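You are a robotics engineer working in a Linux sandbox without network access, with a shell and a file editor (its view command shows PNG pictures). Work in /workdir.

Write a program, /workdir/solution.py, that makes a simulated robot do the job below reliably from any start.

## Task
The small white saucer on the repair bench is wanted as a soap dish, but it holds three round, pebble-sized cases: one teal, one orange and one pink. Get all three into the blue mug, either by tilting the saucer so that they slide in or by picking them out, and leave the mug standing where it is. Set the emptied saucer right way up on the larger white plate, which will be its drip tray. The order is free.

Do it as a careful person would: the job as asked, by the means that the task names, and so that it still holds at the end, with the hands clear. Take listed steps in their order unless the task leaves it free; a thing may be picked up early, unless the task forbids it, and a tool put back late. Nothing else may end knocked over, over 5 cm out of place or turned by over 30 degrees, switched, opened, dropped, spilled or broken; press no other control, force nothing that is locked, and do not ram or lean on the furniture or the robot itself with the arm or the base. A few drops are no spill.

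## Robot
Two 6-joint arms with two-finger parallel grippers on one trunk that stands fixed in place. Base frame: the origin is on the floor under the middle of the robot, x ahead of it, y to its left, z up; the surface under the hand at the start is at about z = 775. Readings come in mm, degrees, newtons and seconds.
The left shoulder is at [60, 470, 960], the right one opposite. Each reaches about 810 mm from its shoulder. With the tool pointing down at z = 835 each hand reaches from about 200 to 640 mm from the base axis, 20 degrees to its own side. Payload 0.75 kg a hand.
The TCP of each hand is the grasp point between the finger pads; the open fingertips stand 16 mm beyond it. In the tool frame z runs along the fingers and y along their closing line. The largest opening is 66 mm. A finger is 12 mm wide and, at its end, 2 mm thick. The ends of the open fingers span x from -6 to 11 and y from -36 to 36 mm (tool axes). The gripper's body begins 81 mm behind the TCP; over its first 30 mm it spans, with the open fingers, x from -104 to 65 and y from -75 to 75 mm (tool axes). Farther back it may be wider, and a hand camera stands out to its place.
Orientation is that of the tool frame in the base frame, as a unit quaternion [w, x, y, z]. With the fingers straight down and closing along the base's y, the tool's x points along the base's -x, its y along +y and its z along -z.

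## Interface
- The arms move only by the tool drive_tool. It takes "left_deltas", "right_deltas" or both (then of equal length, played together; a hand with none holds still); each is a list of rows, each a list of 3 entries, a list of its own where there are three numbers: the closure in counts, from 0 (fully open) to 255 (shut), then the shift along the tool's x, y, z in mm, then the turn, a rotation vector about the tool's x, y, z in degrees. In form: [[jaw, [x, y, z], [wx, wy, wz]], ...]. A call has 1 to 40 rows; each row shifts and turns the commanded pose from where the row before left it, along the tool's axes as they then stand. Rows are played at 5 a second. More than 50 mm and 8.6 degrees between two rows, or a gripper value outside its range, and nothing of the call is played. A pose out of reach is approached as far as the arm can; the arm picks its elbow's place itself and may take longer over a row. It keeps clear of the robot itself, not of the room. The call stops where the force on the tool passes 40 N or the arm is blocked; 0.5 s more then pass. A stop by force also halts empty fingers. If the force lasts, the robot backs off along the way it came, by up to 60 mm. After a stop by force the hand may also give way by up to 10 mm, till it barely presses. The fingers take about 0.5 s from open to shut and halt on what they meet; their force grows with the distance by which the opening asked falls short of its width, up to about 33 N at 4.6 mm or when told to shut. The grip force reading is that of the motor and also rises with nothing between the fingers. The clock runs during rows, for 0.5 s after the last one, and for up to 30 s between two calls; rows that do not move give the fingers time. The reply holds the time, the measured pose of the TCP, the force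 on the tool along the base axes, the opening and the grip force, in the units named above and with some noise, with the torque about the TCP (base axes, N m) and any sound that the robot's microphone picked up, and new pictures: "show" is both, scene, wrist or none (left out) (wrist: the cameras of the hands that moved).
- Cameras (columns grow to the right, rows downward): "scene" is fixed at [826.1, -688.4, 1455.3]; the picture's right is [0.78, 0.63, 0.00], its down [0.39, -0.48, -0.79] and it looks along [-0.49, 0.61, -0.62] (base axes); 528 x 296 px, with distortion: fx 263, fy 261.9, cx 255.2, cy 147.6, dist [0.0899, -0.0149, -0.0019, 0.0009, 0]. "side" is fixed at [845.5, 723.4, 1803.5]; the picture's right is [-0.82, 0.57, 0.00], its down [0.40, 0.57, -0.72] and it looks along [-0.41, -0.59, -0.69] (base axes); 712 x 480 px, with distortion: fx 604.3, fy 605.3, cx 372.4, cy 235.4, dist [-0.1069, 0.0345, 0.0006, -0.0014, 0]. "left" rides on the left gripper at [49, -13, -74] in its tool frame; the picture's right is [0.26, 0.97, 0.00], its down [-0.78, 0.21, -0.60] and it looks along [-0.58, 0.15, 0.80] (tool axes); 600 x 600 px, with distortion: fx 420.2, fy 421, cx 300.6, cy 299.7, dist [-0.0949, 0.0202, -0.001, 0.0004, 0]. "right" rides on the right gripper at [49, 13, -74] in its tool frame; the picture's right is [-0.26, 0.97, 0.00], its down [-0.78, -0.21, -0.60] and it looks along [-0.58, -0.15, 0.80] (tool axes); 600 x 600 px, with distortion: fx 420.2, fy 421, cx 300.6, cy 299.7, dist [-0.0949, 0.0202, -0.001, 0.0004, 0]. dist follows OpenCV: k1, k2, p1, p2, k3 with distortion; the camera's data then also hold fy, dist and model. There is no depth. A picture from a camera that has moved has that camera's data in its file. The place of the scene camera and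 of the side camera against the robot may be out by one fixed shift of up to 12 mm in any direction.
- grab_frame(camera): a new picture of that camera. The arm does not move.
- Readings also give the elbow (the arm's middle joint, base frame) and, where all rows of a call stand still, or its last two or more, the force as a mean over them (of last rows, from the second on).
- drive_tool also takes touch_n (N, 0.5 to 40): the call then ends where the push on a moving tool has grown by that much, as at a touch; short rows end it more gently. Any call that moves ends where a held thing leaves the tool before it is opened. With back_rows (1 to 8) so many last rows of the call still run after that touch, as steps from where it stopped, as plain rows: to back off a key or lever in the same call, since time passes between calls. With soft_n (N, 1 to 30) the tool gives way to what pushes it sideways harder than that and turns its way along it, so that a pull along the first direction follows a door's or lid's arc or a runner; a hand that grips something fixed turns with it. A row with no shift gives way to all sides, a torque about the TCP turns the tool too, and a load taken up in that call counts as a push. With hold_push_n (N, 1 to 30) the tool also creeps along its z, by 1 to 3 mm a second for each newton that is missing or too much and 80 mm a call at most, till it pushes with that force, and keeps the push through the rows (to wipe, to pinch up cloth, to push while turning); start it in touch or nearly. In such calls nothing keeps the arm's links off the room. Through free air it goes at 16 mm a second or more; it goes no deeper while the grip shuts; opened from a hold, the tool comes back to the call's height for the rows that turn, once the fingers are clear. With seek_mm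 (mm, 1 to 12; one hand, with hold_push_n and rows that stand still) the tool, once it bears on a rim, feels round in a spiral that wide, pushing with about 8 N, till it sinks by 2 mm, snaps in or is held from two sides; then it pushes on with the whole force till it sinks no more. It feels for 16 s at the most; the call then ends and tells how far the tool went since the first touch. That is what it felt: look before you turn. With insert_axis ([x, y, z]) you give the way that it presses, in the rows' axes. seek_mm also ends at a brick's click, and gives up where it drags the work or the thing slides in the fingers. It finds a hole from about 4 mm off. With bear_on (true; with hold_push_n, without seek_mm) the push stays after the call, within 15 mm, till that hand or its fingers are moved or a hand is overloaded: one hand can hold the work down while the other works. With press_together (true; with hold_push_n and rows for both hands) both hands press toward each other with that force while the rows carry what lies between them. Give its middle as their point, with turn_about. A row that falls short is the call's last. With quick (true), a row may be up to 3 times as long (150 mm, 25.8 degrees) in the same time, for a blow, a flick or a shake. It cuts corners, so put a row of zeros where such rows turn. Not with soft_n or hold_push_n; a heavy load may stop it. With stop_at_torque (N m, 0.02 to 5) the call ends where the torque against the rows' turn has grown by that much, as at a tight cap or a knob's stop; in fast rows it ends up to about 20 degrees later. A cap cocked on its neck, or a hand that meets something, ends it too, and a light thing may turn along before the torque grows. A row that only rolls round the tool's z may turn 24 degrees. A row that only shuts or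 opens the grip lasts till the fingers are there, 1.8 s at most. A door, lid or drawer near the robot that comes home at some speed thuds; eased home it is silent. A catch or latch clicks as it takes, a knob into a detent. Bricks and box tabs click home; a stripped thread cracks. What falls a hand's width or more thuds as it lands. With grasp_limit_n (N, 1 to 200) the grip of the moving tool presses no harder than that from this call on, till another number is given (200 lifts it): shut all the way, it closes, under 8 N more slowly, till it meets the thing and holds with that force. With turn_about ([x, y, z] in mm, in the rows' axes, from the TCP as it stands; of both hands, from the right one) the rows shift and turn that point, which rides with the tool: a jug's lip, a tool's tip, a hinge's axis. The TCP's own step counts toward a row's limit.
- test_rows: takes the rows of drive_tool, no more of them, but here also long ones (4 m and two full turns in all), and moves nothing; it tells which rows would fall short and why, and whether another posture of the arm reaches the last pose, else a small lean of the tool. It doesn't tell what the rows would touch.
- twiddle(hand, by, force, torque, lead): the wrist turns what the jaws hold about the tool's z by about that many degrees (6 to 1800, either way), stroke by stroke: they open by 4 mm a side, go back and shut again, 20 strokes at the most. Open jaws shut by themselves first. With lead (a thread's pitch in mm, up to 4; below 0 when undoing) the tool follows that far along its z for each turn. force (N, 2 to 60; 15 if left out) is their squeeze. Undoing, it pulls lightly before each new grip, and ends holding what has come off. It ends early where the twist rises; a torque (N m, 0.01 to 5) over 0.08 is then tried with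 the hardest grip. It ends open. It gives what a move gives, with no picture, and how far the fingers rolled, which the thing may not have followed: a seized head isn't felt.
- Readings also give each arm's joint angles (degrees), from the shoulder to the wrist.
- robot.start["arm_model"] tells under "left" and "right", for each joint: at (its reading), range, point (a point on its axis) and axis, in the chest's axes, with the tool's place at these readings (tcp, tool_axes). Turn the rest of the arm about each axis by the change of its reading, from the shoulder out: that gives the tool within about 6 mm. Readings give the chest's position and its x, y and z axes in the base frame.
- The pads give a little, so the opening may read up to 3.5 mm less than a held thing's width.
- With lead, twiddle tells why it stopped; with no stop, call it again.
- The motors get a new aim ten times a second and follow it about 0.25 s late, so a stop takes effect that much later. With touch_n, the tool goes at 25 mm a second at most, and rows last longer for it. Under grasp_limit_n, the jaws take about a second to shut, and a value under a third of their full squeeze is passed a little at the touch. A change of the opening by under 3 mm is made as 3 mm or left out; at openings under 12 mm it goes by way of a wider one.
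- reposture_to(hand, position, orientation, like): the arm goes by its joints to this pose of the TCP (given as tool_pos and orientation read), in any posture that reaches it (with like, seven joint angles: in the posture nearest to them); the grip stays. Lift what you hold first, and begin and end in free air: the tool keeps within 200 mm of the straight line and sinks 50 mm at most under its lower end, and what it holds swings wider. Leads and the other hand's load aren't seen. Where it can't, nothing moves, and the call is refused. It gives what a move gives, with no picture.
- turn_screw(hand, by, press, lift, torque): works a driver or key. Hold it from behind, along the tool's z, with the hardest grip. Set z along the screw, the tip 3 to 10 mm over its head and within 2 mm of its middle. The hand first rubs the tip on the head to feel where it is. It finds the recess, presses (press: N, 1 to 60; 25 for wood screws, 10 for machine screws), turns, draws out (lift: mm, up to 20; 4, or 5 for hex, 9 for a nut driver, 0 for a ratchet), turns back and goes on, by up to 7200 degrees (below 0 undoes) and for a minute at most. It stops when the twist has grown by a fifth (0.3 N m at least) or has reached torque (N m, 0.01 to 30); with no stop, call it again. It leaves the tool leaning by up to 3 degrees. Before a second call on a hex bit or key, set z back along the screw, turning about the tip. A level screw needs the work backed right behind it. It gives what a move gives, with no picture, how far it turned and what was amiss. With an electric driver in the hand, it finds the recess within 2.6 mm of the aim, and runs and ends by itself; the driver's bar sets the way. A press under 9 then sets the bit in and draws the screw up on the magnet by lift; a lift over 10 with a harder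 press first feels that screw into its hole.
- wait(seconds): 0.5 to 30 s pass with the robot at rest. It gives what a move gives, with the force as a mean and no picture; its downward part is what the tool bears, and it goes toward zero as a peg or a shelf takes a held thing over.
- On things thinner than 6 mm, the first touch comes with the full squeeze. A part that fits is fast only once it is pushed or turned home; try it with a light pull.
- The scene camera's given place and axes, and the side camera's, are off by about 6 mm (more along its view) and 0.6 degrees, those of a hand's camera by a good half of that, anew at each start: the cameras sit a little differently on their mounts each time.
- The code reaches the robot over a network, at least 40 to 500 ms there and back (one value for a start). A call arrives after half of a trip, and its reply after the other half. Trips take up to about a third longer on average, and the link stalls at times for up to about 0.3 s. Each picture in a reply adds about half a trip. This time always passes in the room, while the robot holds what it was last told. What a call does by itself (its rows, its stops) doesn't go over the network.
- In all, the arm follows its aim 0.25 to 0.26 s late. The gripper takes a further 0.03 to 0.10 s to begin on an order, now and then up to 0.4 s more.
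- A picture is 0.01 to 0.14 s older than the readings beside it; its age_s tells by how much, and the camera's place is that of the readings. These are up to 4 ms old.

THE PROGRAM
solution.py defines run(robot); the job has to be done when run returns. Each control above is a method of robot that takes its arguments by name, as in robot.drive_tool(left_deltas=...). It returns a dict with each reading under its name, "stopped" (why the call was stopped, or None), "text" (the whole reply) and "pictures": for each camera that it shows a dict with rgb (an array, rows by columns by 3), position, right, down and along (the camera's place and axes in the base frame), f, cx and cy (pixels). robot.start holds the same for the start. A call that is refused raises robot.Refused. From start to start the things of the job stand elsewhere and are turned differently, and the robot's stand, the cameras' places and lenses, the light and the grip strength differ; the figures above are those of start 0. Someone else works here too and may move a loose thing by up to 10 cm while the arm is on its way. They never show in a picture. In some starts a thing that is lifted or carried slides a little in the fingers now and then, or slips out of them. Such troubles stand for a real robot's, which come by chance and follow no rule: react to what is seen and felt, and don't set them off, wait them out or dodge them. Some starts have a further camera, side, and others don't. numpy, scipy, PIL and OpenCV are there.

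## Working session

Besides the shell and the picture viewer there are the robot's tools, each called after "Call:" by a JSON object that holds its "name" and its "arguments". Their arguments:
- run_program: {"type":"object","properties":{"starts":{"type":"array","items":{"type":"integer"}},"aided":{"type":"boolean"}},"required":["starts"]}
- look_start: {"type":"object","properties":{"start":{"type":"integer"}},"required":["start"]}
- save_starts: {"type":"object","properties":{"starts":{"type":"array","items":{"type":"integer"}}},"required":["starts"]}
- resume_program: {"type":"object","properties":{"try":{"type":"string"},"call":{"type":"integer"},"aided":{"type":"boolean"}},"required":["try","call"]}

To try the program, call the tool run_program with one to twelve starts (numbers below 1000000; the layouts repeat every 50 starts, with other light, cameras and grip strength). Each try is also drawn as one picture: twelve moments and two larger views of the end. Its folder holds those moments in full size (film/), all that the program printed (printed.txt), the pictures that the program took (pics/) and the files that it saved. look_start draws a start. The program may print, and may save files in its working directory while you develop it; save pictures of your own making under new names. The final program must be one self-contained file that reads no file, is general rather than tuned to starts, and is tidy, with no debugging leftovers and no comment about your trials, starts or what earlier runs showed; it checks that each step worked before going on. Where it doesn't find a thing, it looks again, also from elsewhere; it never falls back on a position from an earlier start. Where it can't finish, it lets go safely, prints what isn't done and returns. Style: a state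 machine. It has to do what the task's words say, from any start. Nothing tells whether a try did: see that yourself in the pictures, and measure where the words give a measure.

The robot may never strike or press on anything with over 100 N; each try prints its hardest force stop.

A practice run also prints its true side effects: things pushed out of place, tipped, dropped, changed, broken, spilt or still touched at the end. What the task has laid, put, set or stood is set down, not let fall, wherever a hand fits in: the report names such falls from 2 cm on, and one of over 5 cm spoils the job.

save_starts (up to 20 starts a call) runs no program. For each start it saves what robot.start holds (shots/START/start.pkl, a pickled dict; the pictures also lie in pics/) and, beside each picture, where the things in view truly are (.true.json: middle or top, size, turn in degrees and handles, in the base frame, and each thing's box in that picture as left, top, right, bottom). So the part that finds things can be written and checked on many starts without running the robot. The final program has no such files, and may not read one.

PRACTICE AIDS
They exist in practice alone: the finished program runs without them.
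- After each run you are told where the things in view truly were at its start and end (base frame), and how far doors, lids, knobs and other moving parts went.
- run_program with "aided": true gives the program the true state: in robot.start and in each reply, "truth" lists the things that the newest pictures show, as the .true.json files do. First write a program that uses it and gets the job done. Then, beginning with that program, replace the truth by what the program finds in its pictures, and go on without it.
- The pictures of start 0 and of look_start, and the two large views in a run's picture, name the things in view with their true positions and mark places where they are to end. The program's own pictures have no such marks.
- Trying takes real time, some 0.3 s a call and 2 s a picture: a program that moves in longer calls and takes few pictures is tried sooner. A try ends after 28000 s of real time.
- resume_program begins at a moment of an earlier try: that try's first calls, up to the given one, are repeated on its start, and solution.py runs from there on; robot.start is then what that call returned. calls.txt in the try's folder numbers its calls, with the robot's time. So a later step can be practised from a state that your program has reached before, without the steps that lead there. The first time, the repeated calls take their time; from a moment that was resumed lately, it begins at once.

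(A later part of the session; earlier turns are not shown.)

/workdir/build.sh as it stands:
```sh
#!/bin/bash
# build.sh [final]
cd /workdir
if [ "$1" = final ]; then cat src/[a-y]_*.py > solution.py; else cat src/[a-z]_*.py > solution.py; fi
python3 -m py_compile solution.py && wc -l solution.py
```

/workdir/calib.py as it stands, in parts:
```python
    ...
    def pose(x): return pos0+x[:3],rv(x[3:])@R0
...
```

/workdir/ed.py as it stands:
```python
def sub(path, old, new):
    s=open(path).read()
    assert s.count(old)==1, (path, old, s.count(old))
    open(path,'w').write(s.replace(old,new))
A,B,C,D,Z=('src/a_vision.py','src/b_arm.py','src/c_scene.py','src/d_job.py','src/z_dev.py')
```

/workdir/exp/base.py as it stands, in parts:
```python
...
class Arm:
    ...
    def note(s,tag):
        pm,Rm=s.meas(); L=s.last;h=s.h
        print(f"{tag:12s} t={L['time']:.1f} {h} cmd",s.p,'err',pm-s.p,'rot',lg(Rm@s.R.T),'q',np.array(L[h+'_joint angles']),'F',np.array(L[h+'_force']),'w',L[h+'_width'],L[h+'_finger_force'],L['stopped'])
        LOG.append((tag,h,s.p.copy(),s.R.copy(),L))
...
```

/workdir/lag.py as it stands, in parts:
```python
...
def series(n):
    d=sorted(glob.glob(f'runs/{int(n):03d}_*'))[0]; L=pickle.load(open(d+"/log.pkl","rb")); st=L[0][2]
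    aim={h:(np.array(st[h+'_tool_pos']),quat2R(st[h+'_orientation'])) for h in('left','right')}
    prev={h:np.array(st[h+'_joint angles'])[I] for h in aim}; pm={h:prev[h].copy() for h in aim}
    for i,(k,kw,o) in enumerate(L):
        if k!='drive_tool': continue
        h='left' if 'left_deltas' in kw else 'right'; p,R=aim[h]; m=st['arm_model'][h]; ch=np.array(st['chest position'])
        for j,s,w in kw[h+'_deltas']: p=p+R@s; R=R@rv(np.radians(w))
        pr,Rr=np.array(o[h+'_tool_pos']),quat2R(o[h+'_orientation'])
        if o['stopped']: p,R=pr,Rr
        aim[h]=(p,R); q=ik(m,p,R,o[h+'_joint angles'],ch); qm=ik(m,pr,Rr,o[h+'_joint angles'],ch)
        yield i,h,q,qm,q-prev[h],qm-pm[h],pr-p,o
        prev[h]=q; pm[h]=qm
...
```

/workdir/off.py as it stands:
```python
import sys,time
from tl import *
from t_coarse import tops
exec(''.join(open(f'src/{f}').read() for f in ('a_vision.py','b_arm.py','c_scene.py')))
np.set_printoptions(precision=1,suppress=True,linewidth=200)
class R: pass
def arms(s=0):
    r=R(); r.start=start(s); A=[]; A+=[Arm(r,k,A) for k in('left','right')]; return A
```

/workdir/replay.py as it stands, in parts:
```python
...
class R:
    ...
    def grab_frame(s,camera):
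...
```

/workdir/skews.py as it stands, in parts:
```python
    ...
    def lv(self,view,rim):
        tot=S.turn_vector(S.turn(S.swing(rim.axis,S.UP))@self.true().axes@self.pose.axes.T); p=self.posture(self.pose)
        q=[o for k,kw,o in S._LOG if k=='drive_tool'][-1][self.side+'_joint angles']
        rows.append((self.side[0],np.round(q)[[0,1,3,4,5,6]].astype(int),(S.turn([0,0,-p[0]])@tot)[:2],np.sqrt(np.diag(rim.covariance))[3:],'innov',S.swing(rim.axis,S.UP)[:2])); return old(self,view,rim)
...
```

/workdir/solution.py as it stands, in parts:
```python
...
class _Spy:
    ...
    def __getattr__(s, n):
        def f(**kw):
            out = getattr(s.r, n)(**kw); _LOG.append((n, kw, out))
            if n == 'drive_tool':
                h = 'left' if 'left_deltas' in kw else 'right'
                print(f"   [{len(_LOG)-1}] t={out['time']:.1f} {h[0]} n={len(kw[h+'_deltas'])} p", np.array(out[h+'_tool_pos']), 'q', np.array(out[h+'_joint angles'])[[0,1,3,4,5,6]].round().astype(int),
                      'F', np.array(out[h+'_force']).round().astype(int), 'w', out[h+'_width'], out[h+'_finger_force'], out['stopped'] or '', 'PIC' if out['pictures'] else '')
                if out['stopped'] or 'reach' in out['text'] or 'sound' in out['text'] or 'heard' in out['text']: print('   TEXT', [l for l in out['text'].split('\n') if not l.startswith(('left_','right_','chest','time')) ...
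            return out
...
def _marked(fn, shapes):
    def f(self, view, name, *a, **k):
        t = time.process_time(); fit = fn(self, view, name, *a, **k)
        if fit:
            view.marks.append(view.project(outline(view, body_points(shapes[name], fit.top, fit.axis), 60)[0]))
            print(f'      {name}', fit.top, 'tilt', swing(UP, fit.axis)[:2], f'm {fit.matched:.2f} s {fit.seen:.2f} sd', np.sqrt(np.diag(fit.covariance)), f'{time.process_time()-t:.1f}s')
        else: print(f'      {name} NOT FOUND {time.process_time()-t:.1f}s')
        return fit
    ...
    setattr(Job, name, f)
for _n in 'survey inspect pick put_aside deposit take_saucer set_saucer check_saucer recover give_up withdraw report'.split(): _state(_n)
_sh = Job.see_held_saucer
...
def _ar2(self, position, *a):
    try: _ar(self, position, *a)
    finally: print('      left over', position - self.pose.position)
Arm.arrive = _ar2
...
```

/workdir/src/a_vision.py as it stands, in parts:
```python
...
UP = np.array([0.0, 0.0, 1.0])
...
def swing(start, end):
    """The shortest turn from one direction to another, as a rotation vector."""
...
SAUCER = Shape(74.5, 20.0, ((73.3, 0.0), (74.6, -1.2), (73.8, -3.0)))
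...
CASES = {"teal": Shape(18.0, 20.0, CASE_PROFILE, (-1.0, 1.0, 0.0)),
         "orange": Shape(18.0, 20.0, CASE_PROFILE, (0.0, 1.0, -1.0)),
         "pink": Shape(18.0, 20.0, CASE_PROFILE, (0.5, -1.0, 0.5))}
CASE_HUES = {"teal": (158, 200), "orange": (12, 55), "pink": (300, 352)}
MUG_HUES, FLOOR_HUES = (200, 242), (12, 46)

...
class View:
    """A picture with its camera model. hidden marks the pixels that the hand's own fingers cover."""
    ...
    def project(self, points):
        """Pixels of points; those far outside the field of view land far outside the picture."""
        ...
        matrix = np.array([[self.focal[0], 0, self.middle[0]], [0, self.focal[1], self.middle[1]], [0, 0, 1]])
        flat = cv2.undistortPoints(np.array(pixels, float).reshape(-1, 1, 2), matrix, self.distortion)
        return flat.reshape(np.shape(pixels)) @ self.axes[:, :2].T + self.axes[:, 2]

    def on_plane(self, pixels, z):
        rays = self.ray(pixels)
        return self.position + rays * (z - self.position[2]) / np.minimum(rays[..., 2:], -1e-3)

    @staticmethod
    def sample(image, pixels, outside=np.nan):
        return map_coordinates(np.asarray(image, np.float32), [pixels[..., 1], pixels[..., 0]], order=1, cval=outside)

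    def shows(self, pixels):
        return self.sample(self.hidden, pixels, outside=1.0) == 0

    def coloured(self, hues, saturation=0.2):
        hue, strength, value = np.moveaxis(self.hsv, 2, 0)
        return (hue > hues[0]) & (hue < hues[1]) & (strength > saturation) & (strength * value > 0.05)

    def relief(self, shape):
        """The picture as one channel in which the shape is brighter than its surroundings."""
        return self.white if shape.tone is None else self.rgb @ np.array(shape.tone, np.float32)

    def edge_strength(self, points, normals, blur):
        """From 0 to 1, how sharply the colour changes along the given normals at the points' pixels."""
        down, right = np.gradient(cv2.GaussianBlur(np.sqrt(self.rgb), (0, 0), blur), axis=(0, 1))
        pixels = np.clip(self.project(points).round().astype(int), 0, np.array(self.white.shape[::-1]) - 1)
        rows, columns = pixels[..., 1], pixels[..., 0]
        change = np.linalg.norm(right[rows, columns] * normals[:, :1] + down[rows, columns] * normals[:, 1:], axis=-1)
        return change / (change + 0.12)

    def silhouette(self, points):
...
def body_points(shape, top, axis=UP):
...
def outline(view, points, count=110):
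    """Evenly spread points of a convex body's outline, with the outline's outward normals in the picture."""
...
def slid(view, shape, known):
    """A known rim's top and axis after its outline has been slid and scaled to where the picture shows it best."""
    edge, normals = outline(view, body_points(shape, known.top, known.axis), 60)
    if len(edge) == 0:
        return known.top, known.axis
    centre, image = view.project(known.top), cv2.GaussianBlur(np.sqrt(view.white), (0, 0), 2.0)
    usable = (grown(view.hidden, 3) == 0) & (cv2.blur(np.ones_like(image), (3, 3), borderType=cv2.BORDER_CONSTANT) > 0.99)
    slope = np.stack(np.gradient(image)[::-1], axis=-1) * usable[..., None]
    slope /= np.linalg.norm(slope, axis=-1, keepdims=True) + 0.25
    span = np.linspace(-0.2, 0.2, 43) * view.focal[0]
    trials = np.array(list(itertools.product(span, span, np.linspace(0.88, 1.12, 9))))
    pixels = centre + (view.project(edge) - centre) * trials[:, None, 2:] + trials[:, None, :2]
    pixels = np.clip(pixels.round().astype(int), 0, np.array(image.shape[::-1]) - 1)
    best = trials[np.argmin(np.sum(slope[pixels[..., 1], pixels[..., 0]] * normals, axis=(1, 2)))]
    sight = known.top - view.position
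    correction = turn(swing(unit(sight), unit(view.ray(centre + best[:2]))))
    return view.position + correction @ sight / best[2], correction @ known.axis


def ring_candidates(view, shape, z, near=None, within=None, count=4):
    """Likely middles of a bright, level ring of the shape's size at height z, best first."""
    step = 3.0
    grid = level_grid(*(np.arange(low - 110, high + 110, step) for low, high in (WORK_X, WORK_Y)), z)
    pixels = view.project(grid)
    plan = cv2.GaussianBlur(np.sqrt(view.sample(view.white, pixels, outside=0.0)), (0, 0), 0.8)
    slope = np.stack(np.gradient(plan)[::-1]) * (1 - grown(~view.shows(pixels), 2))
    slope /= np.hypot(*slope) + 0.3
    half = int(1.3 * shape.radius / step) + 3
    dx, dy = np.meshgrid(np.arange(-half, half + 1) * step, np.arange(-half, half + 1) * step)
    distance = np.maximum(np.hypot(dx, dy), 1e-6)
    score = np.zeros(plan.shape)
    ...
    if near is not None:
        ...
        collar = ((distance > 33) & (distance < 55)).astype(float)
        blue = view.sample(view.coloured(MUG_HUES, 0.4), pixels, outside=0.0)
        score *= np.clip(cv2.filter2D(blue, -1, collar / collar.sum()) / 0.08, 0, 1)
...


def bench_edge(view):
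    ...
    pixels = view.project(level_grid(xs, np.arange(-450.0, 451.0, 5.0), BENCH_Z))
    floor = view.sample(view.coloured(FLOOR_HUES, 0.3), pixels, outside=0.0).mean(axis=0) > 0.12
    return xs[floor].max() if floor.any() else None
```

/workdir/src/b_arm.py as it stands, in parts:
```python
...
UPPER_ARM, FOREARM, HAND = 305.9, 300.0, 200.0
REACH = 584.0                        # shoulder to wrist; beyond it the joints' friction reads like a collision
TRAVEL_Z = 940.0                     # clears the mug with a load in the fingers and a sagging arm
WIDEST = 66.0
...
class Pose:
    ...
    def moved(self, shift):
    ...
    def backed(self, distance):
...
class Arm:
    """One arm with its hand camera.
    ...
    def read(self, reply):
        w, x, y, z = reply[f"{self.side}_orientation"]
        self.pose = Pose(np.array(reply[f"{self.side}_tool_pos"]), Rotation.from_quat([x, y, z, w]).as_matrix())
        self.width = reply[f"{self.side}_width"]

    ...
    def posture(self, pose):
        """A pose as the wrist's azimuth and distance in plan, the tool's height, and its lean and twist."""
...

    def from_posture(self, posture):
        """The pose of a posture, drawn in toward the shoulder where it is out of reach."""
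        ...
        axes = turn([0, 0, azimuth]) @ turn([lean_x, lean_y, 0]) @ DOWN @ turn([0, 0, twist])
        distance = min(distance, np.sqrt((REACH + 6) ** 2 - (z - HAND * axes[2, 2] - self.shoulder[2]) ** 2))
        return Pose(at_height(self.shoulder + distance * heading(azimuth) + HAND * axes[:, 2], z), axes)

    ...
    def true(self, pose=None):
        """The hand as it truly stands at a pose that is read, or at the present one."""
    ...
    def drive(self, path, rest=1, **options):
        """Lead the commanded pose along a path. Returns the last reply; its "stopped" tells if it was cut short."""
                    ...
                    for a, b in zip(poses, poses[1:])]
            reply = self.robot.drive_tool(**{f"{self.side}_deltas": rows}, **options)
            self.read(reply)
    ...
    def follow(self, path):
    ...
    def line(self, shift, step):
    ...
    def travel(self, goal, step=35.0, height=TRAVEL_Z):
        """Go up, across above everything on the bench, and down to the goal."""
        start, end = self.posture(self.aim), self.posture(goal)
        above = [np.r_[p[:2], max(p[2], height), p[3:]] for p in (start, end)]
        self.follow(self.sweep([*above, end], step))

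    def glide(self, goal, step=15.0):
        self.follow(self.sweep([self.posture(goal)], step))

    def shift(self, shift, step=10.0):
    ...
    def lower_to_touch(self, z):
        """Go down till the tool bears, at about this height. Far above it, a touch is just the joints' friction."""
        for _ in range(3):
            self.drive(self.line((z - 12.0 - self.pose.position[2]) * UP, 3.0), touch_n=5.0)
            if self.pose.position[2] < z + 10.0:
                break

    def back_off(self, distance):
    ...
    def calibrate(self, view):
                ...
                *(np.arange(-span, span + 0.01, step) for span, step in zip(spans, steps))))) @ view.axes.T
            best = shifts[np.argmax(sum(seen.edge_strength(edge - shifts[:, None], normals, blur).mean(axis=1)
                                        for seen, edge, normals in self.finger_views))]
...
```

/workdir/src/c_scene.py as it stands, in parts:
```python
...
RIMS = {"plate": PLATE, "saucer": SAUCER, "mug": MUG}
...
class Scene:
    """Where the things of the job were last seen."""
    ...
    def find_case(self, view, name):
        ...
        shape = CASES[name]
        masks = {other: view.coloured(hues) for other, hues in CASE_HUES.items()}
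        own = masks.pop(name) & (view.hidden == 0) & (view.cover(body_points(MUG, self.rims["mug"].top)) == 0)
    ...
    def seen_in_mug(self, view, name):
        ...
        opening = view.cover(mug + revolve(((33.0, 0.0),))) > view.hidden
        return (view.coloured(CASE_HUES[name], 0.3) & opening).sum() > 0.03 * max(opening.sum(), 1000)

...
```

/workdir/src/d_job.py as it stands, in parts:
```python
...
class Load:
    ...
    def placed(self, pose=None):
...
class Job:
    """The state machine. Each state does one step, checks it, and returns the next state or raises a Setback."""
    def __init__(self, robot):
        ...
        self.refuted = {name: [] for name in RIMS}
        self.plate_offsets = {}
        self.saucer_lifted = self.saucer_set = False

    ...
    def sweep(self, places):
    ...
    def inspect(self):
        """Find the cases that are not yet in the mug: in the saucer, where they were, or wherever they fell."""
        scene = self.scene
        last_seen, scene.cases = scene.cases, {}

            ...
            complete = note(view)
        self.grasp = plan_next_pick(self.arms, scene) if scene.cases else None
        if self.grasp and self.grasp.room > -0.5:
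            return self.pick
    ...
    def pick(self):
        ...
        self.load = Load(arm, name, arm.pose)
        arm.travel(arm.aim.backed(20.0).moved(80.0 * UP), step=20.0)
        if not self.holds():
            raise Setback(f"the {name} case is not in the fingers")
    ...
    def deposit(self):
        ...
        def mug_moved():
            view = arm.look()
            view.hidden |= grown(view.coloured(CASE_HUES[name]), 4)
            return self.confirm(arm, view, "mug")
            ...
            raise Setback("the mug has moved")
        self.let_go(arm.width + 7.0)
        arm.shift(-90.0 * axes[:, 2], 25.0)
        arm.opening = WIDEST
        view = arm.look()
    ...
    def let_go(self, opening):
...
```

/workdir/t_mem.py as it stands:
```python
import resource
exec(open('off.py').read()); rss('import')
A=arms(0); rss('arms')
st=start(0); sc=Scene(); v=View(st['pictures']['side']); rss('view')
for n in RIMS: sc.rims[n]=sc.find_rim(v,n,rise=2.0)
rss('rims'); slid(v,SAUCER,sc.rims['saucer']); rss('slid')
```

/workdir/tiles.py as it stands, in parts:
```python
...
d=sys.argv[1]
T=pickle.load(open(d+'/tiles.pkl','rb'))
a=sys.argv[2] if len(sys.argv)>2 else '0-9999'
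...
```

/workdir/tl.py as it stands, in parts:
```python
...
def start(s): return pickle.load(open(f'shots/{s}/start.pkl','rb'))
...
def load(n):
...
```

```bash
cd /workdir && python3 - <<'E'
from ed import *
# colours
sub(A,'''CASE_HUES = {"teal": (158, 200), "orange": (12, 55), "pink": (300, 352)}
MUG_HUES, FLOOR_HUES = (200, 242), (12, 46)''','''COLOURS = {"teal": (158, 200, 0.2, 1.0), "orange": (12, 55, 0.4, 1.0), "pink": (298, 364, 0.12, 0.62),
           "mug": (200, 242, 0.4, 1.0), "floor": (12, 46, 0.3, 1.0)}    # the ranges of hue and saturation''')
sub(A,'''    def coloured(self, hues, saturation=0.2):
        hue, strength, value = np.moveaxis(self.hsv, 2, 0)
        return (hue > hues[0]) & (hue < hues[1]) & (strength > saturation) & (strength * value > 0.05)
''','''    def coloured(self, name):
        first, last, palest, fullest = COLOURS[name]
        hue, saturation, value = np.moveaxis(self.hsv, 2, 0)
        return (((hue - first) % 360 < last - first) & (saturation > palest) & (saturation <= fullest)
                & (saturation * value > 0.05))
''')
sub(A,'view.coloured(MUG_HUES, 0.4)','view.coloured("mug")')
sub(A,'view.coloured(FLOOR_HUES, 0.3)','view.coloured("floor")')
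sub(C,'{other: view.coloured(hues) for other, hues in CASE_HUES.items()}','{other: view.coloured(other) for other in CASES}')
sub(C,'(view.coloured(CASE_HUES[name], 0.3) & opening).sum() > 0.03 *','(view.coloured(name) & opening).sum() > 0.02 *')
sub(D,'view.coloured(CASE_HUES[name])','view.coloured(name)')
# memory
sub(A,'''    def edge_strength(self, points, normals, blur):
        """From 0 to 1, how sharply the colour changes along the given normals at the points' pixels."""
        down, right = np.gradient(cv2.GaussianBlur(np.sqrt(self.rgb), (0, 0), blur), axis=(0, 1))
        pixels = np.clip(self.project(points).round().astype(int), 0, np.array(self.white.shape[::-1]) - 1)
        rows, columns = pixels[..., 1], pixels[..., 0]
        change = np.linalg.norm(right[rows, columns] * normals[:, :1] + down[rows, columns] * normals[:, 1:], axis=-1)
        return change / (change + 0.12)
''','''    def edge_strength(self, points, normals, shifts, blur):
        """For each shift of the points, from 0 to 1, how sharply the colour changes along the normals there."""
        down, right = np.gradient(cv2.GaussianBlur(np.sqrt(self.rgb), (0, 0), blur), axis=(0, 1))
        total = np.zeros(len(shifts))
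        for point, normal in zip(points, normals):
            pixels = self.project(point + shifts)
            change = np.linalg.norm(self.nearest(right, pixels) * normal[0] + self.nearest(down, pixels) * normal[1],
                                    axis=-1)
            total += change / (change + 0.12)
        return total / len(points)
''')
sub(A,'''    def shows(self, pixels):''','''    @staticmethod
    def nearest(image, pixels):
        pixels = np.clip(pixels.round().astype(int), 0, np.array(image.shape[1::-1]) - 1)
        return image[pixels[..., 1], pixels[..., 0]]

    def shows(self, pixels):''')
sub(B,'seen.edge_strength(edge - shifts[:, None], normals, blur).mean(axis=1)','seen.edge_strength(edge, normals, -shifts, blur)')
sub(A,'''    pixels = centre + (view.project(edge) - centre) * trials[:, None, 2:] + trials[:, None, :2]
    pixels = np.clip(pixels.round().astype(int), 0, np.array(image.shape[::-1]) - 1)
    best = trials[np.argmin(np.sum(slope[pixels[..., 1], pixels[..., 0]] * normals, axis=(1, 2)))]
''','''    best = trials[np.argmin(sum(view.nearest(slope, centre + (pixel - centre) * trials[:, 2:] + trials[:, :2]) @ normal
                                for pixel, normal in zip(view.project(edge), normals)))]
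''')
# reach
sub(B,'''REACH = 584.0                        # shoulder to wrist; beyond it the joints' friction reads like a collision
''','''REACH, EASY_REACH = 584.0, 572.0     # shoulder to wrist; farther out the joints' friction reads like a collision
''')
sub(B,'''    def from_posture(self, posture):''','''    def from_posture(self, posture, reach=REACH + 3.0):''')
sub(B,'np.sqrt((REACH + 6) ** 2 -','np.sqrt(reach ** 2 -')
sub(B,'''        start, end = self.posture(self.aim), self.posture(goal)
        above = [np.r_[p[:2], max(p[2], height), p[3:]] for p in (start, end)]
        self.follow(self.sweep([*above, end], step))
''','''        start, end = self.posture(self.aim), self.posture(goal)
        clear = np.r_[start[:2], np.clip(height, start[2], start[2] + 30.0), start[3:]]
        above = [self.posture(self.from_posture(np.r_[p[:2], max(p[2], height), p[3:]], EASY_REACH))
                 for p in (start, end)]
        self.follow(self.sweep([clear, *above, end], step))
''')
sub(B,'''        """Go down till the tool bears, at about this height. Far above it, a touch is just the joints' friction."""
        for _ in range(3):
            self.drive(self.line((z - 12.0 - self.pose.position[2]) * UP, 3.0), touch_n=5.0)
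            if self.pose.position[2] < z + 10.0:
                break
''','''        """Step down to about this height, till the tool no longer follows."""
        self.shift((z + 10.0 - self.pose.position[2]) * UP, 6.0)
        for _ in range(4):
            before = self.pose.position[2]
            self.shift(-6.0 * UP, 3.0)
            if not z - 10.0 < self.pose.position[2] < before - 3.0:
                break
''')
sub(D,'''        arm.travel(arm.aim.backed(20.0).moved(80.0 * UP), step=20.0)
''','''        arm.glide(arm.aim.moved(45.0 * UP))
''')
# released cases
sub(D,'''        self.grasp = plan_next_pick(self.arms, scene) if scene.cases else None
''','''        scene.in_mug |= self.let_go_in_mug - set(scene.cases)
        self.let_go_in_mug.clear()
        self.grasp = plan_next_pick(self.arms, scene) if scene.cases else None
''')
sub(D,'''        self.let_go(arm.width + 7.0)
''','''        self.let_go(arm.width + 7.0)
        self.let_go_in_mug.add(name)
''')
sub(D,'''        self.plate_offsets = {}
        self.saucer_lifted''','''        self.plate_offsets, self.let_go_in_mug = {}, set()
        self.saucer_lifted''')
sub(D,'''        """Find the cases that are not yet in the mug: in the saucer, where they were, or wherever they fell."""''',
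'''        """Find the cases that are not yet in the mug: in the saucer, where they were, or wherever they fell.

        One that was let go in the mug and shows nowhere is hidden by the mug's wall."""''')
E
cat > src/z_dev.py <<'E'


# ================= development only =================
import pickle, time, traceback, builtins, resource
np.set_printoptions(precision=1, suppress=True, linewidth=200)
NO_SIDE = False
_LOG, _VIEWS, _TILES, _CALLS, _OUT = [], [], [], [], []
def print(*a):
    if not _OUT: _OUT.append(open('detail.txt', 'w'))
    builtins.print(*a, file=_OUT[0], flush=True)
    if not str(a[0]).startswith((' ', 'STATE')): builtins.print(f'[{len(_LOG)-1}]', *a, flush=True)
def _light(o): return dict(o, pictures={c: {k: v for k, v in q.items() if k != 'rgb'} for c, q in o.get('pictures', {}).items()})
class _Spy:
    def __init__(s, r):
        s.r = r; s.start = dict(r.start); s.Refused = r.Refused; s.start['pictures'] = dict(s.start['pictures'])
        if 'scene' not in s.start['pictures']:
            for c in ('left', 'right', 'scene', 'side'):
                if c not in s.start['pictures']:
                    o = r.grab_frame(camera=c); s.start['pictures'].update(o['pictures'])
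        _LOG.append(('start', {}, _light(s.start)))
        if NO_SIDE: s.start['pictures'].pop('side', None)
    def __getattr__(s, n):
        def f(**kw):
            out = getattr(s.r, n)(**kw); _LOG.append((n, kw, _light(out)))
            if n == 'drive_tool':
                h = 'left' if 'left_deltas' in kw else 'right'
                print(f"   [{len(_LOG)-1}] t={out['time']:.1f} {h[0]} n={len(kw[h+'_deltas'])} p", np.array(out[h+'_tool_pos']), 'q', np.array(out[h+'_joint angles'])[[0,1,3,4,5,6]].round().astype(int),
                      'F', np.array(out[h+'_force']).round().astype(int), 'w', out[h+'_width'], out[h+'_finger_force'], 'STOP' if out['stopped'] else '', 'PIC' if out['pictures'] else '')
            extra = [l for l in out['text'].split('\n') if l and not l.startswith(('left_','right_','chest','time','left joints','right joints'))]
            if out.get('stopped') or any(k in out['text'] for k in ('reach', 'sound', 'heard', 'thud')): print('TEXT', extra)
            return out
        return f
def _tile(v):
    im = np.ascontiguousarray(v.raw.copy())
    cv2.drawContours(im, cv2.findContours(v.hidden, cv2.RETR_LIST, cv2.CHAIN_APPROX_SIMPLE)[0], -1, (255, 255, 0), 1)
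    for m in v.marks:
        for q in m: cv2.circle(im, (int(round(q[0])), int(round(q[1]))), 2, (255, 0, 0), -1)
    cv2.putText(im, str(v.n), (5, 30), 0, 1, (0, 255, 0), 2)
    k = 600 / max(im.shape[:2]); im = cv2.resize(im, None, fx=k, fy=k); T = np.zeros((600, 600, 3), np.uint8); T[:im.shape[0], :im.shape[1]] = im[:600, :600]
    _TILES.append((v.n, cv2.imencode('.jpg', T, [1, 85])[1]))
_init = View.__init__
def _vinit(self, picture):
    _init(self, picture); self.raw = picture['rgb']; self.marks = []; self.n = len(_LOG) - 1; _VIEWS.append(self)
    if len(_VIEWS) > 1: _tile(_VIEWS.pop(0))
View.__init__ = _vinit
def _plain(f): return f and (f.top, f.axis)
def _record(kind, scene, view, name, result, **more):
    _CALLS.append(dict(kind=kind, n=view.n, name=name, position=view.position, axes=view.axes, hidden=cv2.imencode('.png', view.hidden)[1], edge=scene.edge,
                       rims={k: _plain(f) for k, f in scene.rims.items()}, in_mug=set(scene.in_mug), result=result, **more))
def _marked(fn, shapes, kind):
    def f(self, view, name, *a, **k):
        t = time.process_time(); fit = fn(self, view, name, *a, **k); _record(kind, self, view, name, _plain(fit))
        if fit:
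            view.marks.append(view.project(outline(view, body_points(shapes[name], fit.top, fit.axis), 60)[0]))
            print(f'      {name}', fit.top, 'tilt', swing(UP, fit.axis)[:2], f'm {fit.matched:.2f} s {fit.seen:.2f} {time.process_time()-t:.1f}s')
        else: print(f'      {name} NOT FOUND {time.process_time()-t:.1f}s')
        return fit
    return f
Scene.find_rim = _marked(Scene.find_rim, RIMS, 'rim'); Scene.find_case = _marked(Scene.find_case, CASES, 'case')
_fs = Scene.find_saucer_on_plate; _fs2 = _marked(lambda self, view, name: _fs(self, view), RIMS, 'well'); Scene.find_saucer_on_plate = lambda self, view: _fs2(self, view, 'saucer')
_sm = Scene.seen_in_mug
def _sm2(self, view, name):
    r = _sm(self, view, name); _record('mug', self, view, name, r); print('      in mug?', name, r); return r
Scene.seen_in_mug = _sm2
_TRAIL = []
def _state(name):
    fn = getattr(Job, name)
    def f(self):
        print('STATE', name, 'in mug', sorted(self.scene.in_mug)); _TRAIL.append(name[:3] if name[:3] not in ('rec', 'rep') else name.upper()[:3]); return fn(self)
    setattr(Job, name, f)
for _n in 'survey inspect pick put_aside deposit take_saucer set_saucer check_saucer recover give_up withdraw report'.split(): _state(_n)
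_sh = Job.see_held_saucer
def _sh2(self):
    before = self.load.rim; ok = _sh(self); r = self.load.placed(); hand = self.load.arm.true()
    print('      held', ok, self.load.rim.top, self.load.rim.axis * 57.3, 'at', r.top, 'tilt', swing(UP, r.axis)[:2])
    _record('held', self.scene, _VIEWS[-1], 'saucer', ok and _plain(self.load.rim), before=_plain(before), hand=(hand.position, hand.axes))
    _VIEWS[-1].marks.append(_VIEWS[-1].project(outline(_VIEWS[-1], body_points(SAUCER, r.top, r.axis), 60)[0])); return ok
Job.see_held_saucer = _sh2
_ar = Arm.arrive
def _ar2(self, position, *a):
    try: _ar(self, position, *a)
    finally: print('      left over', position - self.pose.position)
Arm.arrive = _ar2
_lt = Arm.lower_to_touch
def _lt2(self, z):
    _lt(self, z); print('      touch at', round(self.pose.position[2] - z, 1))
Arm.lower_to_touch = _lt2
_level = Arm.level
def _lv(self, view, rim):
    out = _level(self, view, rim); print('      ->', out.top, 'skew', self.skew, 'mount', self.mount.position); return out
Arm.level = _lv
_plan = plan_next_pick
def plan_next_pick(arms, scene):
    t = time.process_time(); g = _plan(arms, scene)
    if g.arm: print('      PLAN', g.name, g.arm.side, round(g.score, 2), 'room', round(g.room, 2), 'posture', g.arm.posture(Pose(scene.cases[g.name].top, g.axes)), f'{time.process_time()-t:.1f}s')
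    return g
_run = run
def run(robot):
    try: _run(_Spy(robot))
    except Exception: print(traceback.format_exc())
    finally:
        for v in _VIEWS: _tile(v)
        print('TRAIL', ' '.join(_TRAIL), '| MB', resource.getrusage(resource.RUSAGE_SELF).ru_maxrss // 1024)
        pickle.dump(_LOG, open('log.pkl', 'wb')); pickle.dump(_TILES[2:], open('tiles.pkl', 'wb')); pickle.dump(_CALLS, open('finds.pkl', 'wb'))
E
./build.sh; python3 t_mem.py; cat > t_m2.py <<'E'
exec(open('off.py').read())
for s in (0,5,10):
    t=time.time(); A=arms(s); print([a.mount.position for a in A], time.time()-t)
E
python3 t_m2.py; mv src src_new; cp -r src_bak2 src; python3 t_m2.py; rm -r src; mv src_new src
```

```text
1389 solution.py
import 82 MB peak 82 now
arms 136 MB peak 128 now
view 139 MB peak 139 now
rims 146 MB peak 146 now
slid 147 MB peak 147 now
[array([ 47.3, -12.8, -70.4]), array([ 46.9,   9.8, -67.6])] 0.8284907341003418
[array([ 53.7, -13.9, -77.4]), array([ 44. ,   8.6, -66.1])] 0.8310408592224121
[array([ 48.4, -13.1, -71. ]), array([ 52.1,  16.7, -77.5])] 0.838059663772583
[array([ 47.3, -12.8, -70.4]), array([ 46.9,   9.8, -67.6])] 1.0693540573120117
[array([ 53.7, -13.9, -77.4]), array([ 44. ,   8.6, -66.1])] 1.0298891067504883
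[array([ 48.4, -13.1, -71. ]), array([ 52.1,  16.7, -77.5])] 0.9346048831939697
```

```bash
cd /workdir && python3 - <<'E'
from ed import *
sub(B,'''        clear = np.r_[start[:2], np.clip(height, start[2], start[2] + 30.0), start[3:]]
''','')
sub(B,'[clear, *above, end]','[*above, end]')
E
./build.sh
```

```text
1388 solution.py
```

Call:
{"name": "run_program", "arguments": {"starts": [100,102,104,106,109,110,115,113,119,123,127,128]}}

```text
start 100: the program ran to its end; ended at 229 s after 108 calls; force stops 0; side effects: none; picture: runs/016_start100/film.png
truly, at the start (base frame, mm): earplug case middle [480.0, -91.0, 836.0], turned -90.0 degrees; mug middle [406.0, 208.0, 822.0], turned -94.0 degrees; earplug case middle [500.0, -58.0, 836.0], turned -90.0 degrees; earplug case middle [460.0, -58.0, 836.0], turned -90.0 degrees; saucer middle [480.0, -70.0, 830.0], turned -90.0 degrees; side plate middle [457.0, -307.0, 785.0], turned -71.0 degrees; duct tape middle [480.0, -70.0, 799.0], turned -90.0 degrees; valve middle [680.0, -280.0, 820.0], turned -90.0 degrees; valve middle [680.0, -350.0, 820.0], turned -90.0 degrees; nine volt battery middle [662.0, -140.0, 787.0], turned -90.0 degrees; valve middle [680.0, -420.0, 820.0], turned -90.0 degrees; valve tray middle [680.0, -350.0, 783.0], turned -90.0 degrees; fume extractor switch middle [690.0, -511.0, 908.0], turned to -0.0 degrees (shut 0.0, open 36.0); nine volt battery middle [662.0, -70.0, 787.0], turned -90.0 degrees
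truly, at the end (base frame, mm): earplug case middle [391.0, 228.0, 812.0], turned 164.0 degrees; mug middle [406.0, 208.0, 822.0], turned -94.0 degrees; earplug case middle [419.0, 228.0, 819.0], turned -88.0 degrees; saucer middle [461.0, -310.0, 791.0], turned -117.0 degrees; side plate middle [457.0, -307.0, 785.0], turned -71.0 degrees; fume extractor switch middle [690.0, -511.0, 908.0], turned to -0.0 degrees (shut 0.0, open 36.0)
truly, parts that move: fume extractor switch turns from 0 (shut) to 36 (open) degrees: -0 at the start, -0 to -0 on the way, -0 at the end
[108] TRAIL sur ins pic dep ins pic dep put ins pic dep ins pic dep ins tak set che wit REP | MB 209

start 102: the program ran to its end; ended at 233 s after 103 calls; force stops 0; side effects: none; picture: runs/016_start102/film.png
truly, at the start (base frame, mm): earplug case middle [480.0, -41.0, 836.0], turned -90.0 degrees; mug middle [414.0, 133.0, 822.0], turned -26.0 degrees; earplug case middle [500.0, -8.0, 836.0], turned -90.0 degrees; earplug case middle [460.0, -8.0, 836.0], turned -90.0 degrees; saucer middle [480.0, -20.0, 830.0], turned -90.0 degrees; side plate middle [420.0, -235.0, 785.0], turned 31.0 degrees; duct tape middle [480.0, -20.0, 799.0], turned -90.0 degrees; nine volt battery middle [662.0, -90.0, 787.0], turned -90.0 degrees; valve middle [680.0, -230.0, 820.0], turned -90.0 degrees; nine volt battery middle [662.0, -20.0, 787.0], turned -90.0 degrees
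truly, at the end (base frame, mm): earplug case middle [386.0, 149.0, 831.0], turned -84.0 degrees; mug middle [414.0, 133.0, 822.0], turned -26.0 degrees; earplug case middle [402.0, 136.0, 812.0], turned -2.0 degrees; saucer middle [415.0, -235.0, 791.0], turned -105.0 degrees; side plate middle [420.0, -235.0, 785.0], turned 31.0 degrees; fume extractor switch middle [690.0, -461.0, 908.0], turned to -0.0 degrees (shut 0.0, open 36.0)
truly, parts that move: fume extractor switch turns from 0 (shut) to 36 (open) degrees: -0 at the start, -0 to -0 on the way, -0 at the end
[49] Setback: the teal case is not where it was
[103] TRAIL sur ins pic dep ins pic dep ins pic REC sur ins pic dep ins tak set che wit REP | MB 194

start 104: the program ran to its end; ended at 226 s after 96 calls; force stops 0; side effects: none; picture: runs/016_start104/film.png
truly, at the start (base frame, mm): earplug case middle [480.0, 9.0, 836.0], turned -90.0 degrees; mug middle [346.0, 203.0, 822.0], turned -174.0 degrees; earplug case middle [500.0, 42.0, 836.0], turned -90.0 degrees; earplug case middle [460.0, 42.0, 836.0], turned -90.0 degrees; saucer middle [480.0, 30.0, 830.0], turned -90.0 degrees; side plate middle [440.0, -169.0, 785.0], turned -72.0 degrees; duct tape middle [480.0, 30.0, 799.0], turned -90.0 degrees; nine volt battery middle [662.0, 100.0, 787.0], turned -90.0 degrees; nine volt battery middle [662.0, 30.0, 787.0], turned -90.0 degrees
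truly, at the end (base frame, mm): earplug case middle [376.0, 194.0, 812.0], turned -35.0 degrees; mug middle [346.0, 203.0, 822.0], turned -174.0 degrees; saucer middle [416.0, -259.0, 791.0], turned -112.0 degrees; side plate middle [415.0, -255.0, 785.0], turned -66.0 degrees; fume extractor switch middle [690.0, -411.0, 908.0], turned to -0.0 degrees (shut 0.0, open 36.0); cartridge fuse middle [596.0, 552.0, 780.0], turned -90.0 degrees
truly, parts that move: fume extractor switch turns from 0 (shut) to 36 (open) degrees: -0 at the start, -0 to -0 on the way, -0 at the end; extractor fan rotor turns from 0 (shut) to 360 (open) degrees: 0 at the start, 0 to 0 on the way, 0 at the end
[96] TRAIL sur ins pic dep ins pic dep ins pic dep ins tak tak set che wit REP | MB 187

start 106: the program ran to its end; ended at 243 s after 113 calls; force stops 0; side effects: none; picture: runs/016_start106/film.png
truly, at the start (base frame, mm): earplug case middle [480.0, 9.0, 836.0], turned -90.0 degrees; mug middle [456.0, 236.0, 822.0], turned -96.0 degrees; earplug case middle [500.0, 42.0, 836.0], turned -90.0 degrees; earplug case middle [460.0, 42.0, 836.0], turned -90.0 degrees; saucer middle [480.0, 30.0, 830.0], turned -90.0 degrees; side plate middle [496.0, -196.0, 785.0], turned 177.0 degrees; duct tape middle [480.0, 30.0, 799.0], turned -90.0 degrees; valve middle [680.0, -180.0, 820.0], turned -90.0 degrees; valve middle [680.0, -250.0, 820.0], turned -90.0 degrees; nine volt battery middle [662.0, -40.0, 787.0], turned -90.0 degrees
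truly, at the end (base frame, mm): earplug case middle [443.0, 266.0, 818.0], turned 170.0 degrees; mug middle [456.0, 236.0, 822.0], turned -96.0 degrees; earplug case middle [466.0, 242.0, 820.0], turned -118.0 degrees; earplug case middle [460.0, 250.0, 792.0], turned 88.0 degrees; saucer middle [498.0, -201.0, 791.0], turned -111.0 degrees; side plate middle [496.0, -197.0, 785.0], turned 177.0 degrees; fume extractor switch middle [690.0, -411.0, 908.0], turned to -0.0 degrees (shut 0.0, open 36.0)
truly, parts that move: fume extractor switch turns from 0 (shut) to 36 (open) degrees: -0 at the start, -0 to -0 on the way, -0 at the end
[27] Setback: the teal case is not where it was
[37] Setback: the teal case is not where it was
[113] TRAIL sur ins pic dep ins pic REC sur ins pic REC sur ins pic dep ins pic dep ins tak tak set che wit REP | MB 195

start 109: the program ran to its end; ended at 241 s after 116 calls; force stops 0; side effects: none; picture: runs/016_start109/film.png
truly, at the start (base frame, mm): earplug case middle [480.0, 9.0, 836.0], turned -90.0 degrees; mug middle [485.0, 233.0, 822.0], turned -166.0 degrees; earplug case middle [500.0, 42.0, 836.0], turned -90.0 degrees; earplug case middle [460.0, 42.0, 836.0], turned -90.0 degrees; saucer middle [480.0, 30.0, 830.0], turned -90.0 degrees; side plate middle [483.0, -213.0, 785.0], turned 87.0 degrees; duct tape middle [480.0, 30.0, 799.0], turned -90.0 degrees
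truly, at the end (base frame, mm): earplug case middle [495.0, 241.0, 832.0], turned -52.0 degrees; mug middle [485.0, 233.0, 822.0], turned -166.0 degrees; saucer middle [482.0, -209.0, 791.0], turned -111.0 degrees; side plate middle [483.0, -213.0, 785.0], turned 87.0 degrees; fume extractor switch middle [690.0, -411.0, 908.0], turned to -0.0 degrees (shut 0.0, open 36.0); cartridge fuse middle [596.0, 552.0, 780.0], turned -90.0 degrees
truly, parts that move: fume extractor switch turns from 0 (shut) to 36 (open) degrees: -0 at the start, -0 to -0 on the way, -0 at the end
[28] Setback: the teal case is not where it was
[38] Setback: the teal case is not where it was
[116] TRAIL sur ins pic dep ins pic REC sur ins pic REC sur ins pic dep dep ins pic dep ins tak set che wit REP | MB 196

start 110: the program ran to its end; ended at 241 s after 109 calls; force stops 0; side effects: none; picture: runs/016_start110/film.png
truly, at the start (base frame, mm): earplug case middle [480.0, -91.0, 836.0], turned -90.0 degrees; mug middle [467.0, 120.0, 822.0], turned 131.0 degrees; earplug case middle [500.0, -58.0, 836.0], turned -90.0 degrees; earplug case middle [460.0, -58.0, 836.0], turned -90.0 degrees; saucer middle [480.0, -70.0, 830.0], turned -90.0 degrees; side plate middle [401.0, -301.0, 785.0], turned 176.0 degrees; duct tape middle [480.0, -70.0, 799.0], turned -90.0 degrees; valve middle [680.0, -280.0, 820.0], turned -90.0 degrees; valve middle [680.0, -350.0, 820.0], turned -90.0 degrees; nine volt battery middle [662.0, -140.0, 787.0], turned -90.0 degrees
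truly, at the end (base frame, mm): earplug case middle [469.0, 121.0, 813.0], turned -174.0 degrees; mug middle [467.0, 120.0, 822.0], turned 131.0 degrees; earplug case middle [483.0, 99.0, 819.0], turned -131.0 degrees; saucer middle [398.0, -300.0, 791.0], turned -102.0 degrees; side plate middle [401.0, -301.0, 785.0], turned 176.0 degrees; cartridge fuse middle [596.0, 452.0, 780.0], turned -90.0 degrees; cartridge fuse middle [596.0, 502.0, 780.0], turned -90.0 degrees; fume extractor switch middle [690.0, -511.0, 908.0], turned to -0.0 degrees (shut 0.0, open 36.0)
truly, parts that move: fume extractor switch turns from 0 (shut) to 36 (open) degrees: -0 at the start, -0 to -0 on the way, -0 at the end
[109] TRAIL sur ins pic dep ins pic dep put ins pic dep ins pic dep ins tak set che wit REP | MB 214

start 115: the program ran to its end; ended at 402 s after 168 calls; force stops 0; side effects: none; picture: runs/016_start115/film.png
truly, at the start (base frame, mm): earplug case middle [530.0, -91.0, 836.0], turned -90.0 degrees; mug middle [528.0, 81.0, 822.0], turned 27.0 degrees; earplug case middle [550.0, -58.0, 836.0], turned -90.0 degrees; earplug case middle [510.0, -58.0, 836.0], turned -90.0 degrees; saucer middle [530.0, -70.0, 830.0], turned -90.0 degrees; side plate middle [468.0, -286.0, 785.0], turned -28.0 degrees; duct tape middle [530.0, -70.0, 799.0], turned -90.0 degrees; valve middle [730.0, -280.0, 820.0], turned -90.0 degrees
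truly, at the end (base frame, mm): mug middle [528.0, 81.0, 822.0], turned 27.0 degrees; earplug case middle [525.0, 61.0, 817.0], turned -128.0 degrees; earplug case middle [500.0, 84.0, 812.0], turned -101.0 degrees; saucer middle [470.0, -290.0, 791.0], turned -114.0 degrees; side plate middle [468.0, -286.0, 785.0], turned -28.0 degrees
truly, parts that move: fume extractor switch turns from 0 (shut) to 36 (open) degrees: -0 at the start, -0 to -0 on the way, -0 at the end; extractor fan rotor turns from 0 (shut) to 360 (open) degrees: 0 at the start, 0 to 0 on the way, 0 at the end
[168] TRAIL sur ins pic dep put ins pic dep ins pic dep put ins pic dep ins pic dep put ins pic dep ins tak set che wit REP | MB 215

start 113: the program ran to its end; ended at 228 s after 103 calls; force stops 0; side effects: none; picture: runs/016_start113/film.png
truly, at the start (base frame, mm): earplug case middle [480.0, 9.0, 836.0], turned -90.0 degrees; mug middle [498.0, 259.0, 822.0], turned 12.0 degrees; earplug case middle [500.0, 42.0, 836.0], turned -90.0 degrees; earplug case middle [460.0, 42.0, 836.0], turned -90.0 degrees; saucer middle [480.0, 30.0, 830.0], turned -90.0 degrees; side plate middle [397.0, -199.0, 785.0], turned 149.0 degrees; duct tape middle [480.0, 30.0, 799.0], turned -90.0 degrees; blue lead middle [662.0, 268.0, 779.0]; nine volt battery middle [662.0, 100.0, 787.0], turned -90.0 degrees; nine volt battery middle [662.0, 30.0, 787.0], turned -90.0 degrees
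truly, at the end (base frame, mm): earplug case middle [497.0, 259.0, 800.0], turned 98.0 degrees; mug middle [498.0, 259.0, 822.0], turned 12.0 degrees; earplug case middle [474.0, 238.0, 811.0], turned -141.0 degrees; earplug case middle [469.0, 266.0, 792.0], turned -91.0 degrees; saucer middle [401.0, -199.0, 791.0], turned -105.0 degrees; side plate middle [397.0, -199.0, 785.0], turned 149.0 degrees; fume extractor switch middle [690.0, -411.0, 908.0], turned to -0.0 degrees (shut 0.0, open 36.0); cartridge fuse middle [596.0, 552.0, 780.0], turned -90.0 degrees
truly, parts that move: fume extractor switch turns from 0 (shut) to 36 (open) degrees: -0 at the start, -0 to -0 on the way, -0 at the end
[25] Setback: the teal case is not where it was
[31] Setback: the teal case is not where it was
[103] TRAIL sur ins pic dep ins pic REC sur ins pic REC sur ins pic dep ins pic dep ins tak set che wit REP | MB 196

start 119: the program ran to its end; ended at 202 s after 90 calls; force stops 0; side effects: none; picture: runs/016_start119/film.png
truly, at the start (base frame, mm): earplug case middle [480.0, -41.0, 836.0], turned -90.0 degrees; mug middle [460.0, 204.0, 822.0], turned -154.0 degrees; earplug case middle [500.0, -8.0, 836.0], turned -90.0 degrees; earplug case middle [460.0, -8.0, 836.0], turned -90.0 degrees; saucer middle [480.0, -20.0, 830.0], turned -90.0 degrees; side plate middle [460.0, -284.0, 785.0], turned 115.0 degrees; duct tape middle [480.0, -20.0, 799.0], turned -90.0 degrees; nine volt battery middle [662.0, -90.0, 787.0], turned -90.0 degrees; valve middle [680.0, -230.0, 820.0], turned -90.0 degrees; nine volt battery middle [662.0, -20.0, 787.0], turned -90.0 degrees
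truly, at the end (base frame, mm): earplug case middle [469.0, 221.0, 812.0], turned -15.0 degrees; mug middle [460.0, 204.0, 822.0], turned -154.0 degrees; earplug case middle [488.0, 199.0, 800.0], turned -107.0 degrees; saucer middle [454.0, -285.0, 791.0], turned -109.0 degrees; side plate middle [460.0, -284.0, 785.0], turned 115.0 degrees; fume extractor switch middle [690.0, -461.0, 908.0], turned to -0.0 degrees (shut 0.0, open 36.0)
truly, parts that move: fume extractor switch turns from 0 (shut) to 36 (open) degrees: -0 at the start, -0 to -0 on the way, -0 at the end; extractor fan rotor turns from 0 (shut) to 360 (open) degrees: 0 at the start, 0 to 0 on the way, 0 at the end
[90] TRAIL sur ins pic dep ins pic dep ins pic dep ins tak set che wit REP | MB 192

start 123: the program ran to its end; ended at 191 s after 98 calls; force stops 0; side effects: none; picture: runs/016_start123/film.png
truly, at the start (base frame, mm): earplug case middle [530.0, -41.0, 836.0], turned -90.0 degrees; mug middle [507.0, 239.0, 822.0], turned 87.0 degrees; earplug case middle [550.0, -8.0, 836.0], turned -90.0 degrees; earplug case middle [510.0, -8.0, 836.0], turned -90.0 degrees; saucer middle [530.0, -20.0, 830.0], turned -90.0 degrees; side plate middle [492.0, -240.0, 785.0], turned -130.0 degrees; duct tape middle [530.0, -20.0, 799.0], turned -90.0 degrees
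truly, at the end (base frame, mm): earplug case middle [491.0, 220.0, 819.0], turned -120.0 degrees; mug middle [507.0, 239.0, 822.0], turned 87.0 degrees; earplug case middle [520.0, 214.0, 812.0], turned -45.0 degrees; saucer middle [493.0, -240.0, 791.0], turned -107.0 degrees; side plate middle [492.0, -240.0, 785.0], turned -130.0 degrees
truly, parts that move: fume extractor switch turns from 0 (shut) to 36 (open) degrees: -0 at the start, -0 to -0 on the way, -0 at the end
[98] TRAIL sur ins pic dep ins pic dep ins pic dep ins tak set che wit REP | MB 192

start 127: the program ran to its end; ended at 258 s after 116 calls; force stops 0; side effects: none; picture: runs/016_start127/film.png
truly, at the start (base frame, mm): earplug case middle [530.0, 9.0, 836.0], turned -90.0 degrees; mug middle [562.0, 182.0, 822.0], turned -151.0 degrees; earplug case middle [550.0, 42.0, 836.0], turned -90.0 degrees; earplug case middle [510.0, 42.0, 836.0], turned -90.0 degrees; saucer middle [530.0, 30.0, 830.0], turned -90.0 degrees; side plate middle [493.0, -201.0, 785.0], turned 18.0 degrees; duct tape middle [530.0, 30.0, 799.0], turned -90.0 degrees
truly, at the end (base frame, mm): earplug case middle [588.0, 188.0, 812.0], turned -84.0 degrees; mug middle [562.0, 182.0, 822.0], turned -151.0 degrees; earplug case middle [580.0, 192.0, 832.0], turned -128.0 degrees; saucer middle [478.0, -203.0, 791.0], turned -100.0 degrees; side plate middle [492.0, -202.0, 785.0], turned 19.0 degrees
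truly, parts that move: fume extractor switch turns from 0 (shut) to 36 (open) degrees: -0 at the start, -0 to -0 on the way, -0 at the end
[116] TRAIL sur ins pic dep ins pic dep put ins pic dep ins pic dep ins tak set che wit REP | MB 211

start 128: the program ran to its end; ended at 277 s after 137 calls; force stops 0; side effects: none; picture: runs/016_start128/film.png
truly, at the start (base frame, mm): earplug case middle [530.0, -91.0, 836.0], turned -90.0 degrees; mug middle [408.0, 124.0, 822.0], turned -176.0 degrees; earplug case middle [550.0, -58.0, 836.0], turned -90.0 degrees; earplug case middle [510.0, -58.0, 836.0], turned -90.0 degrees; saucer middle [530.0, -70.0, 830.0], turned -90.0 degrees; side plate middle [464.0, -287.0, 785.0], turned -124.0 degrees; duct tape middle [530.0, -70.0, 799.0], turned -90.0 degrees
truly, at the end (base frame, mm): earplug case middle [422.0, 107.0, 800.0], turned 170.0 degrees; mug middle [408.0, 124.0, 822.0], turned -176.0 degrees; earplug case middle [419.0, 137.0, 799.0], turned -112.0 degrees; earplug case middle [440.0, 131.0, 799.0], turned -107.0 degrees; saucer middle [463.0, -290.0, 791.0], turned -108.0 degrees; side plate middle [464.0, -287.0, 785.0], turned -125.0 degrees
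truly, parts that move: fume extractor switch turns from 0 (shut) to 36 (open) degrees: -0 at the start, -0 to -0 on the way, -0 at the end
[45] Setback: the orange case is not where it was
[137] TRAIL sur ins pic dep ins pic dep put ins pic REC sur ins pic dep ins pic dep put ins pic dep ins tak set che wit REP | MB 215
```

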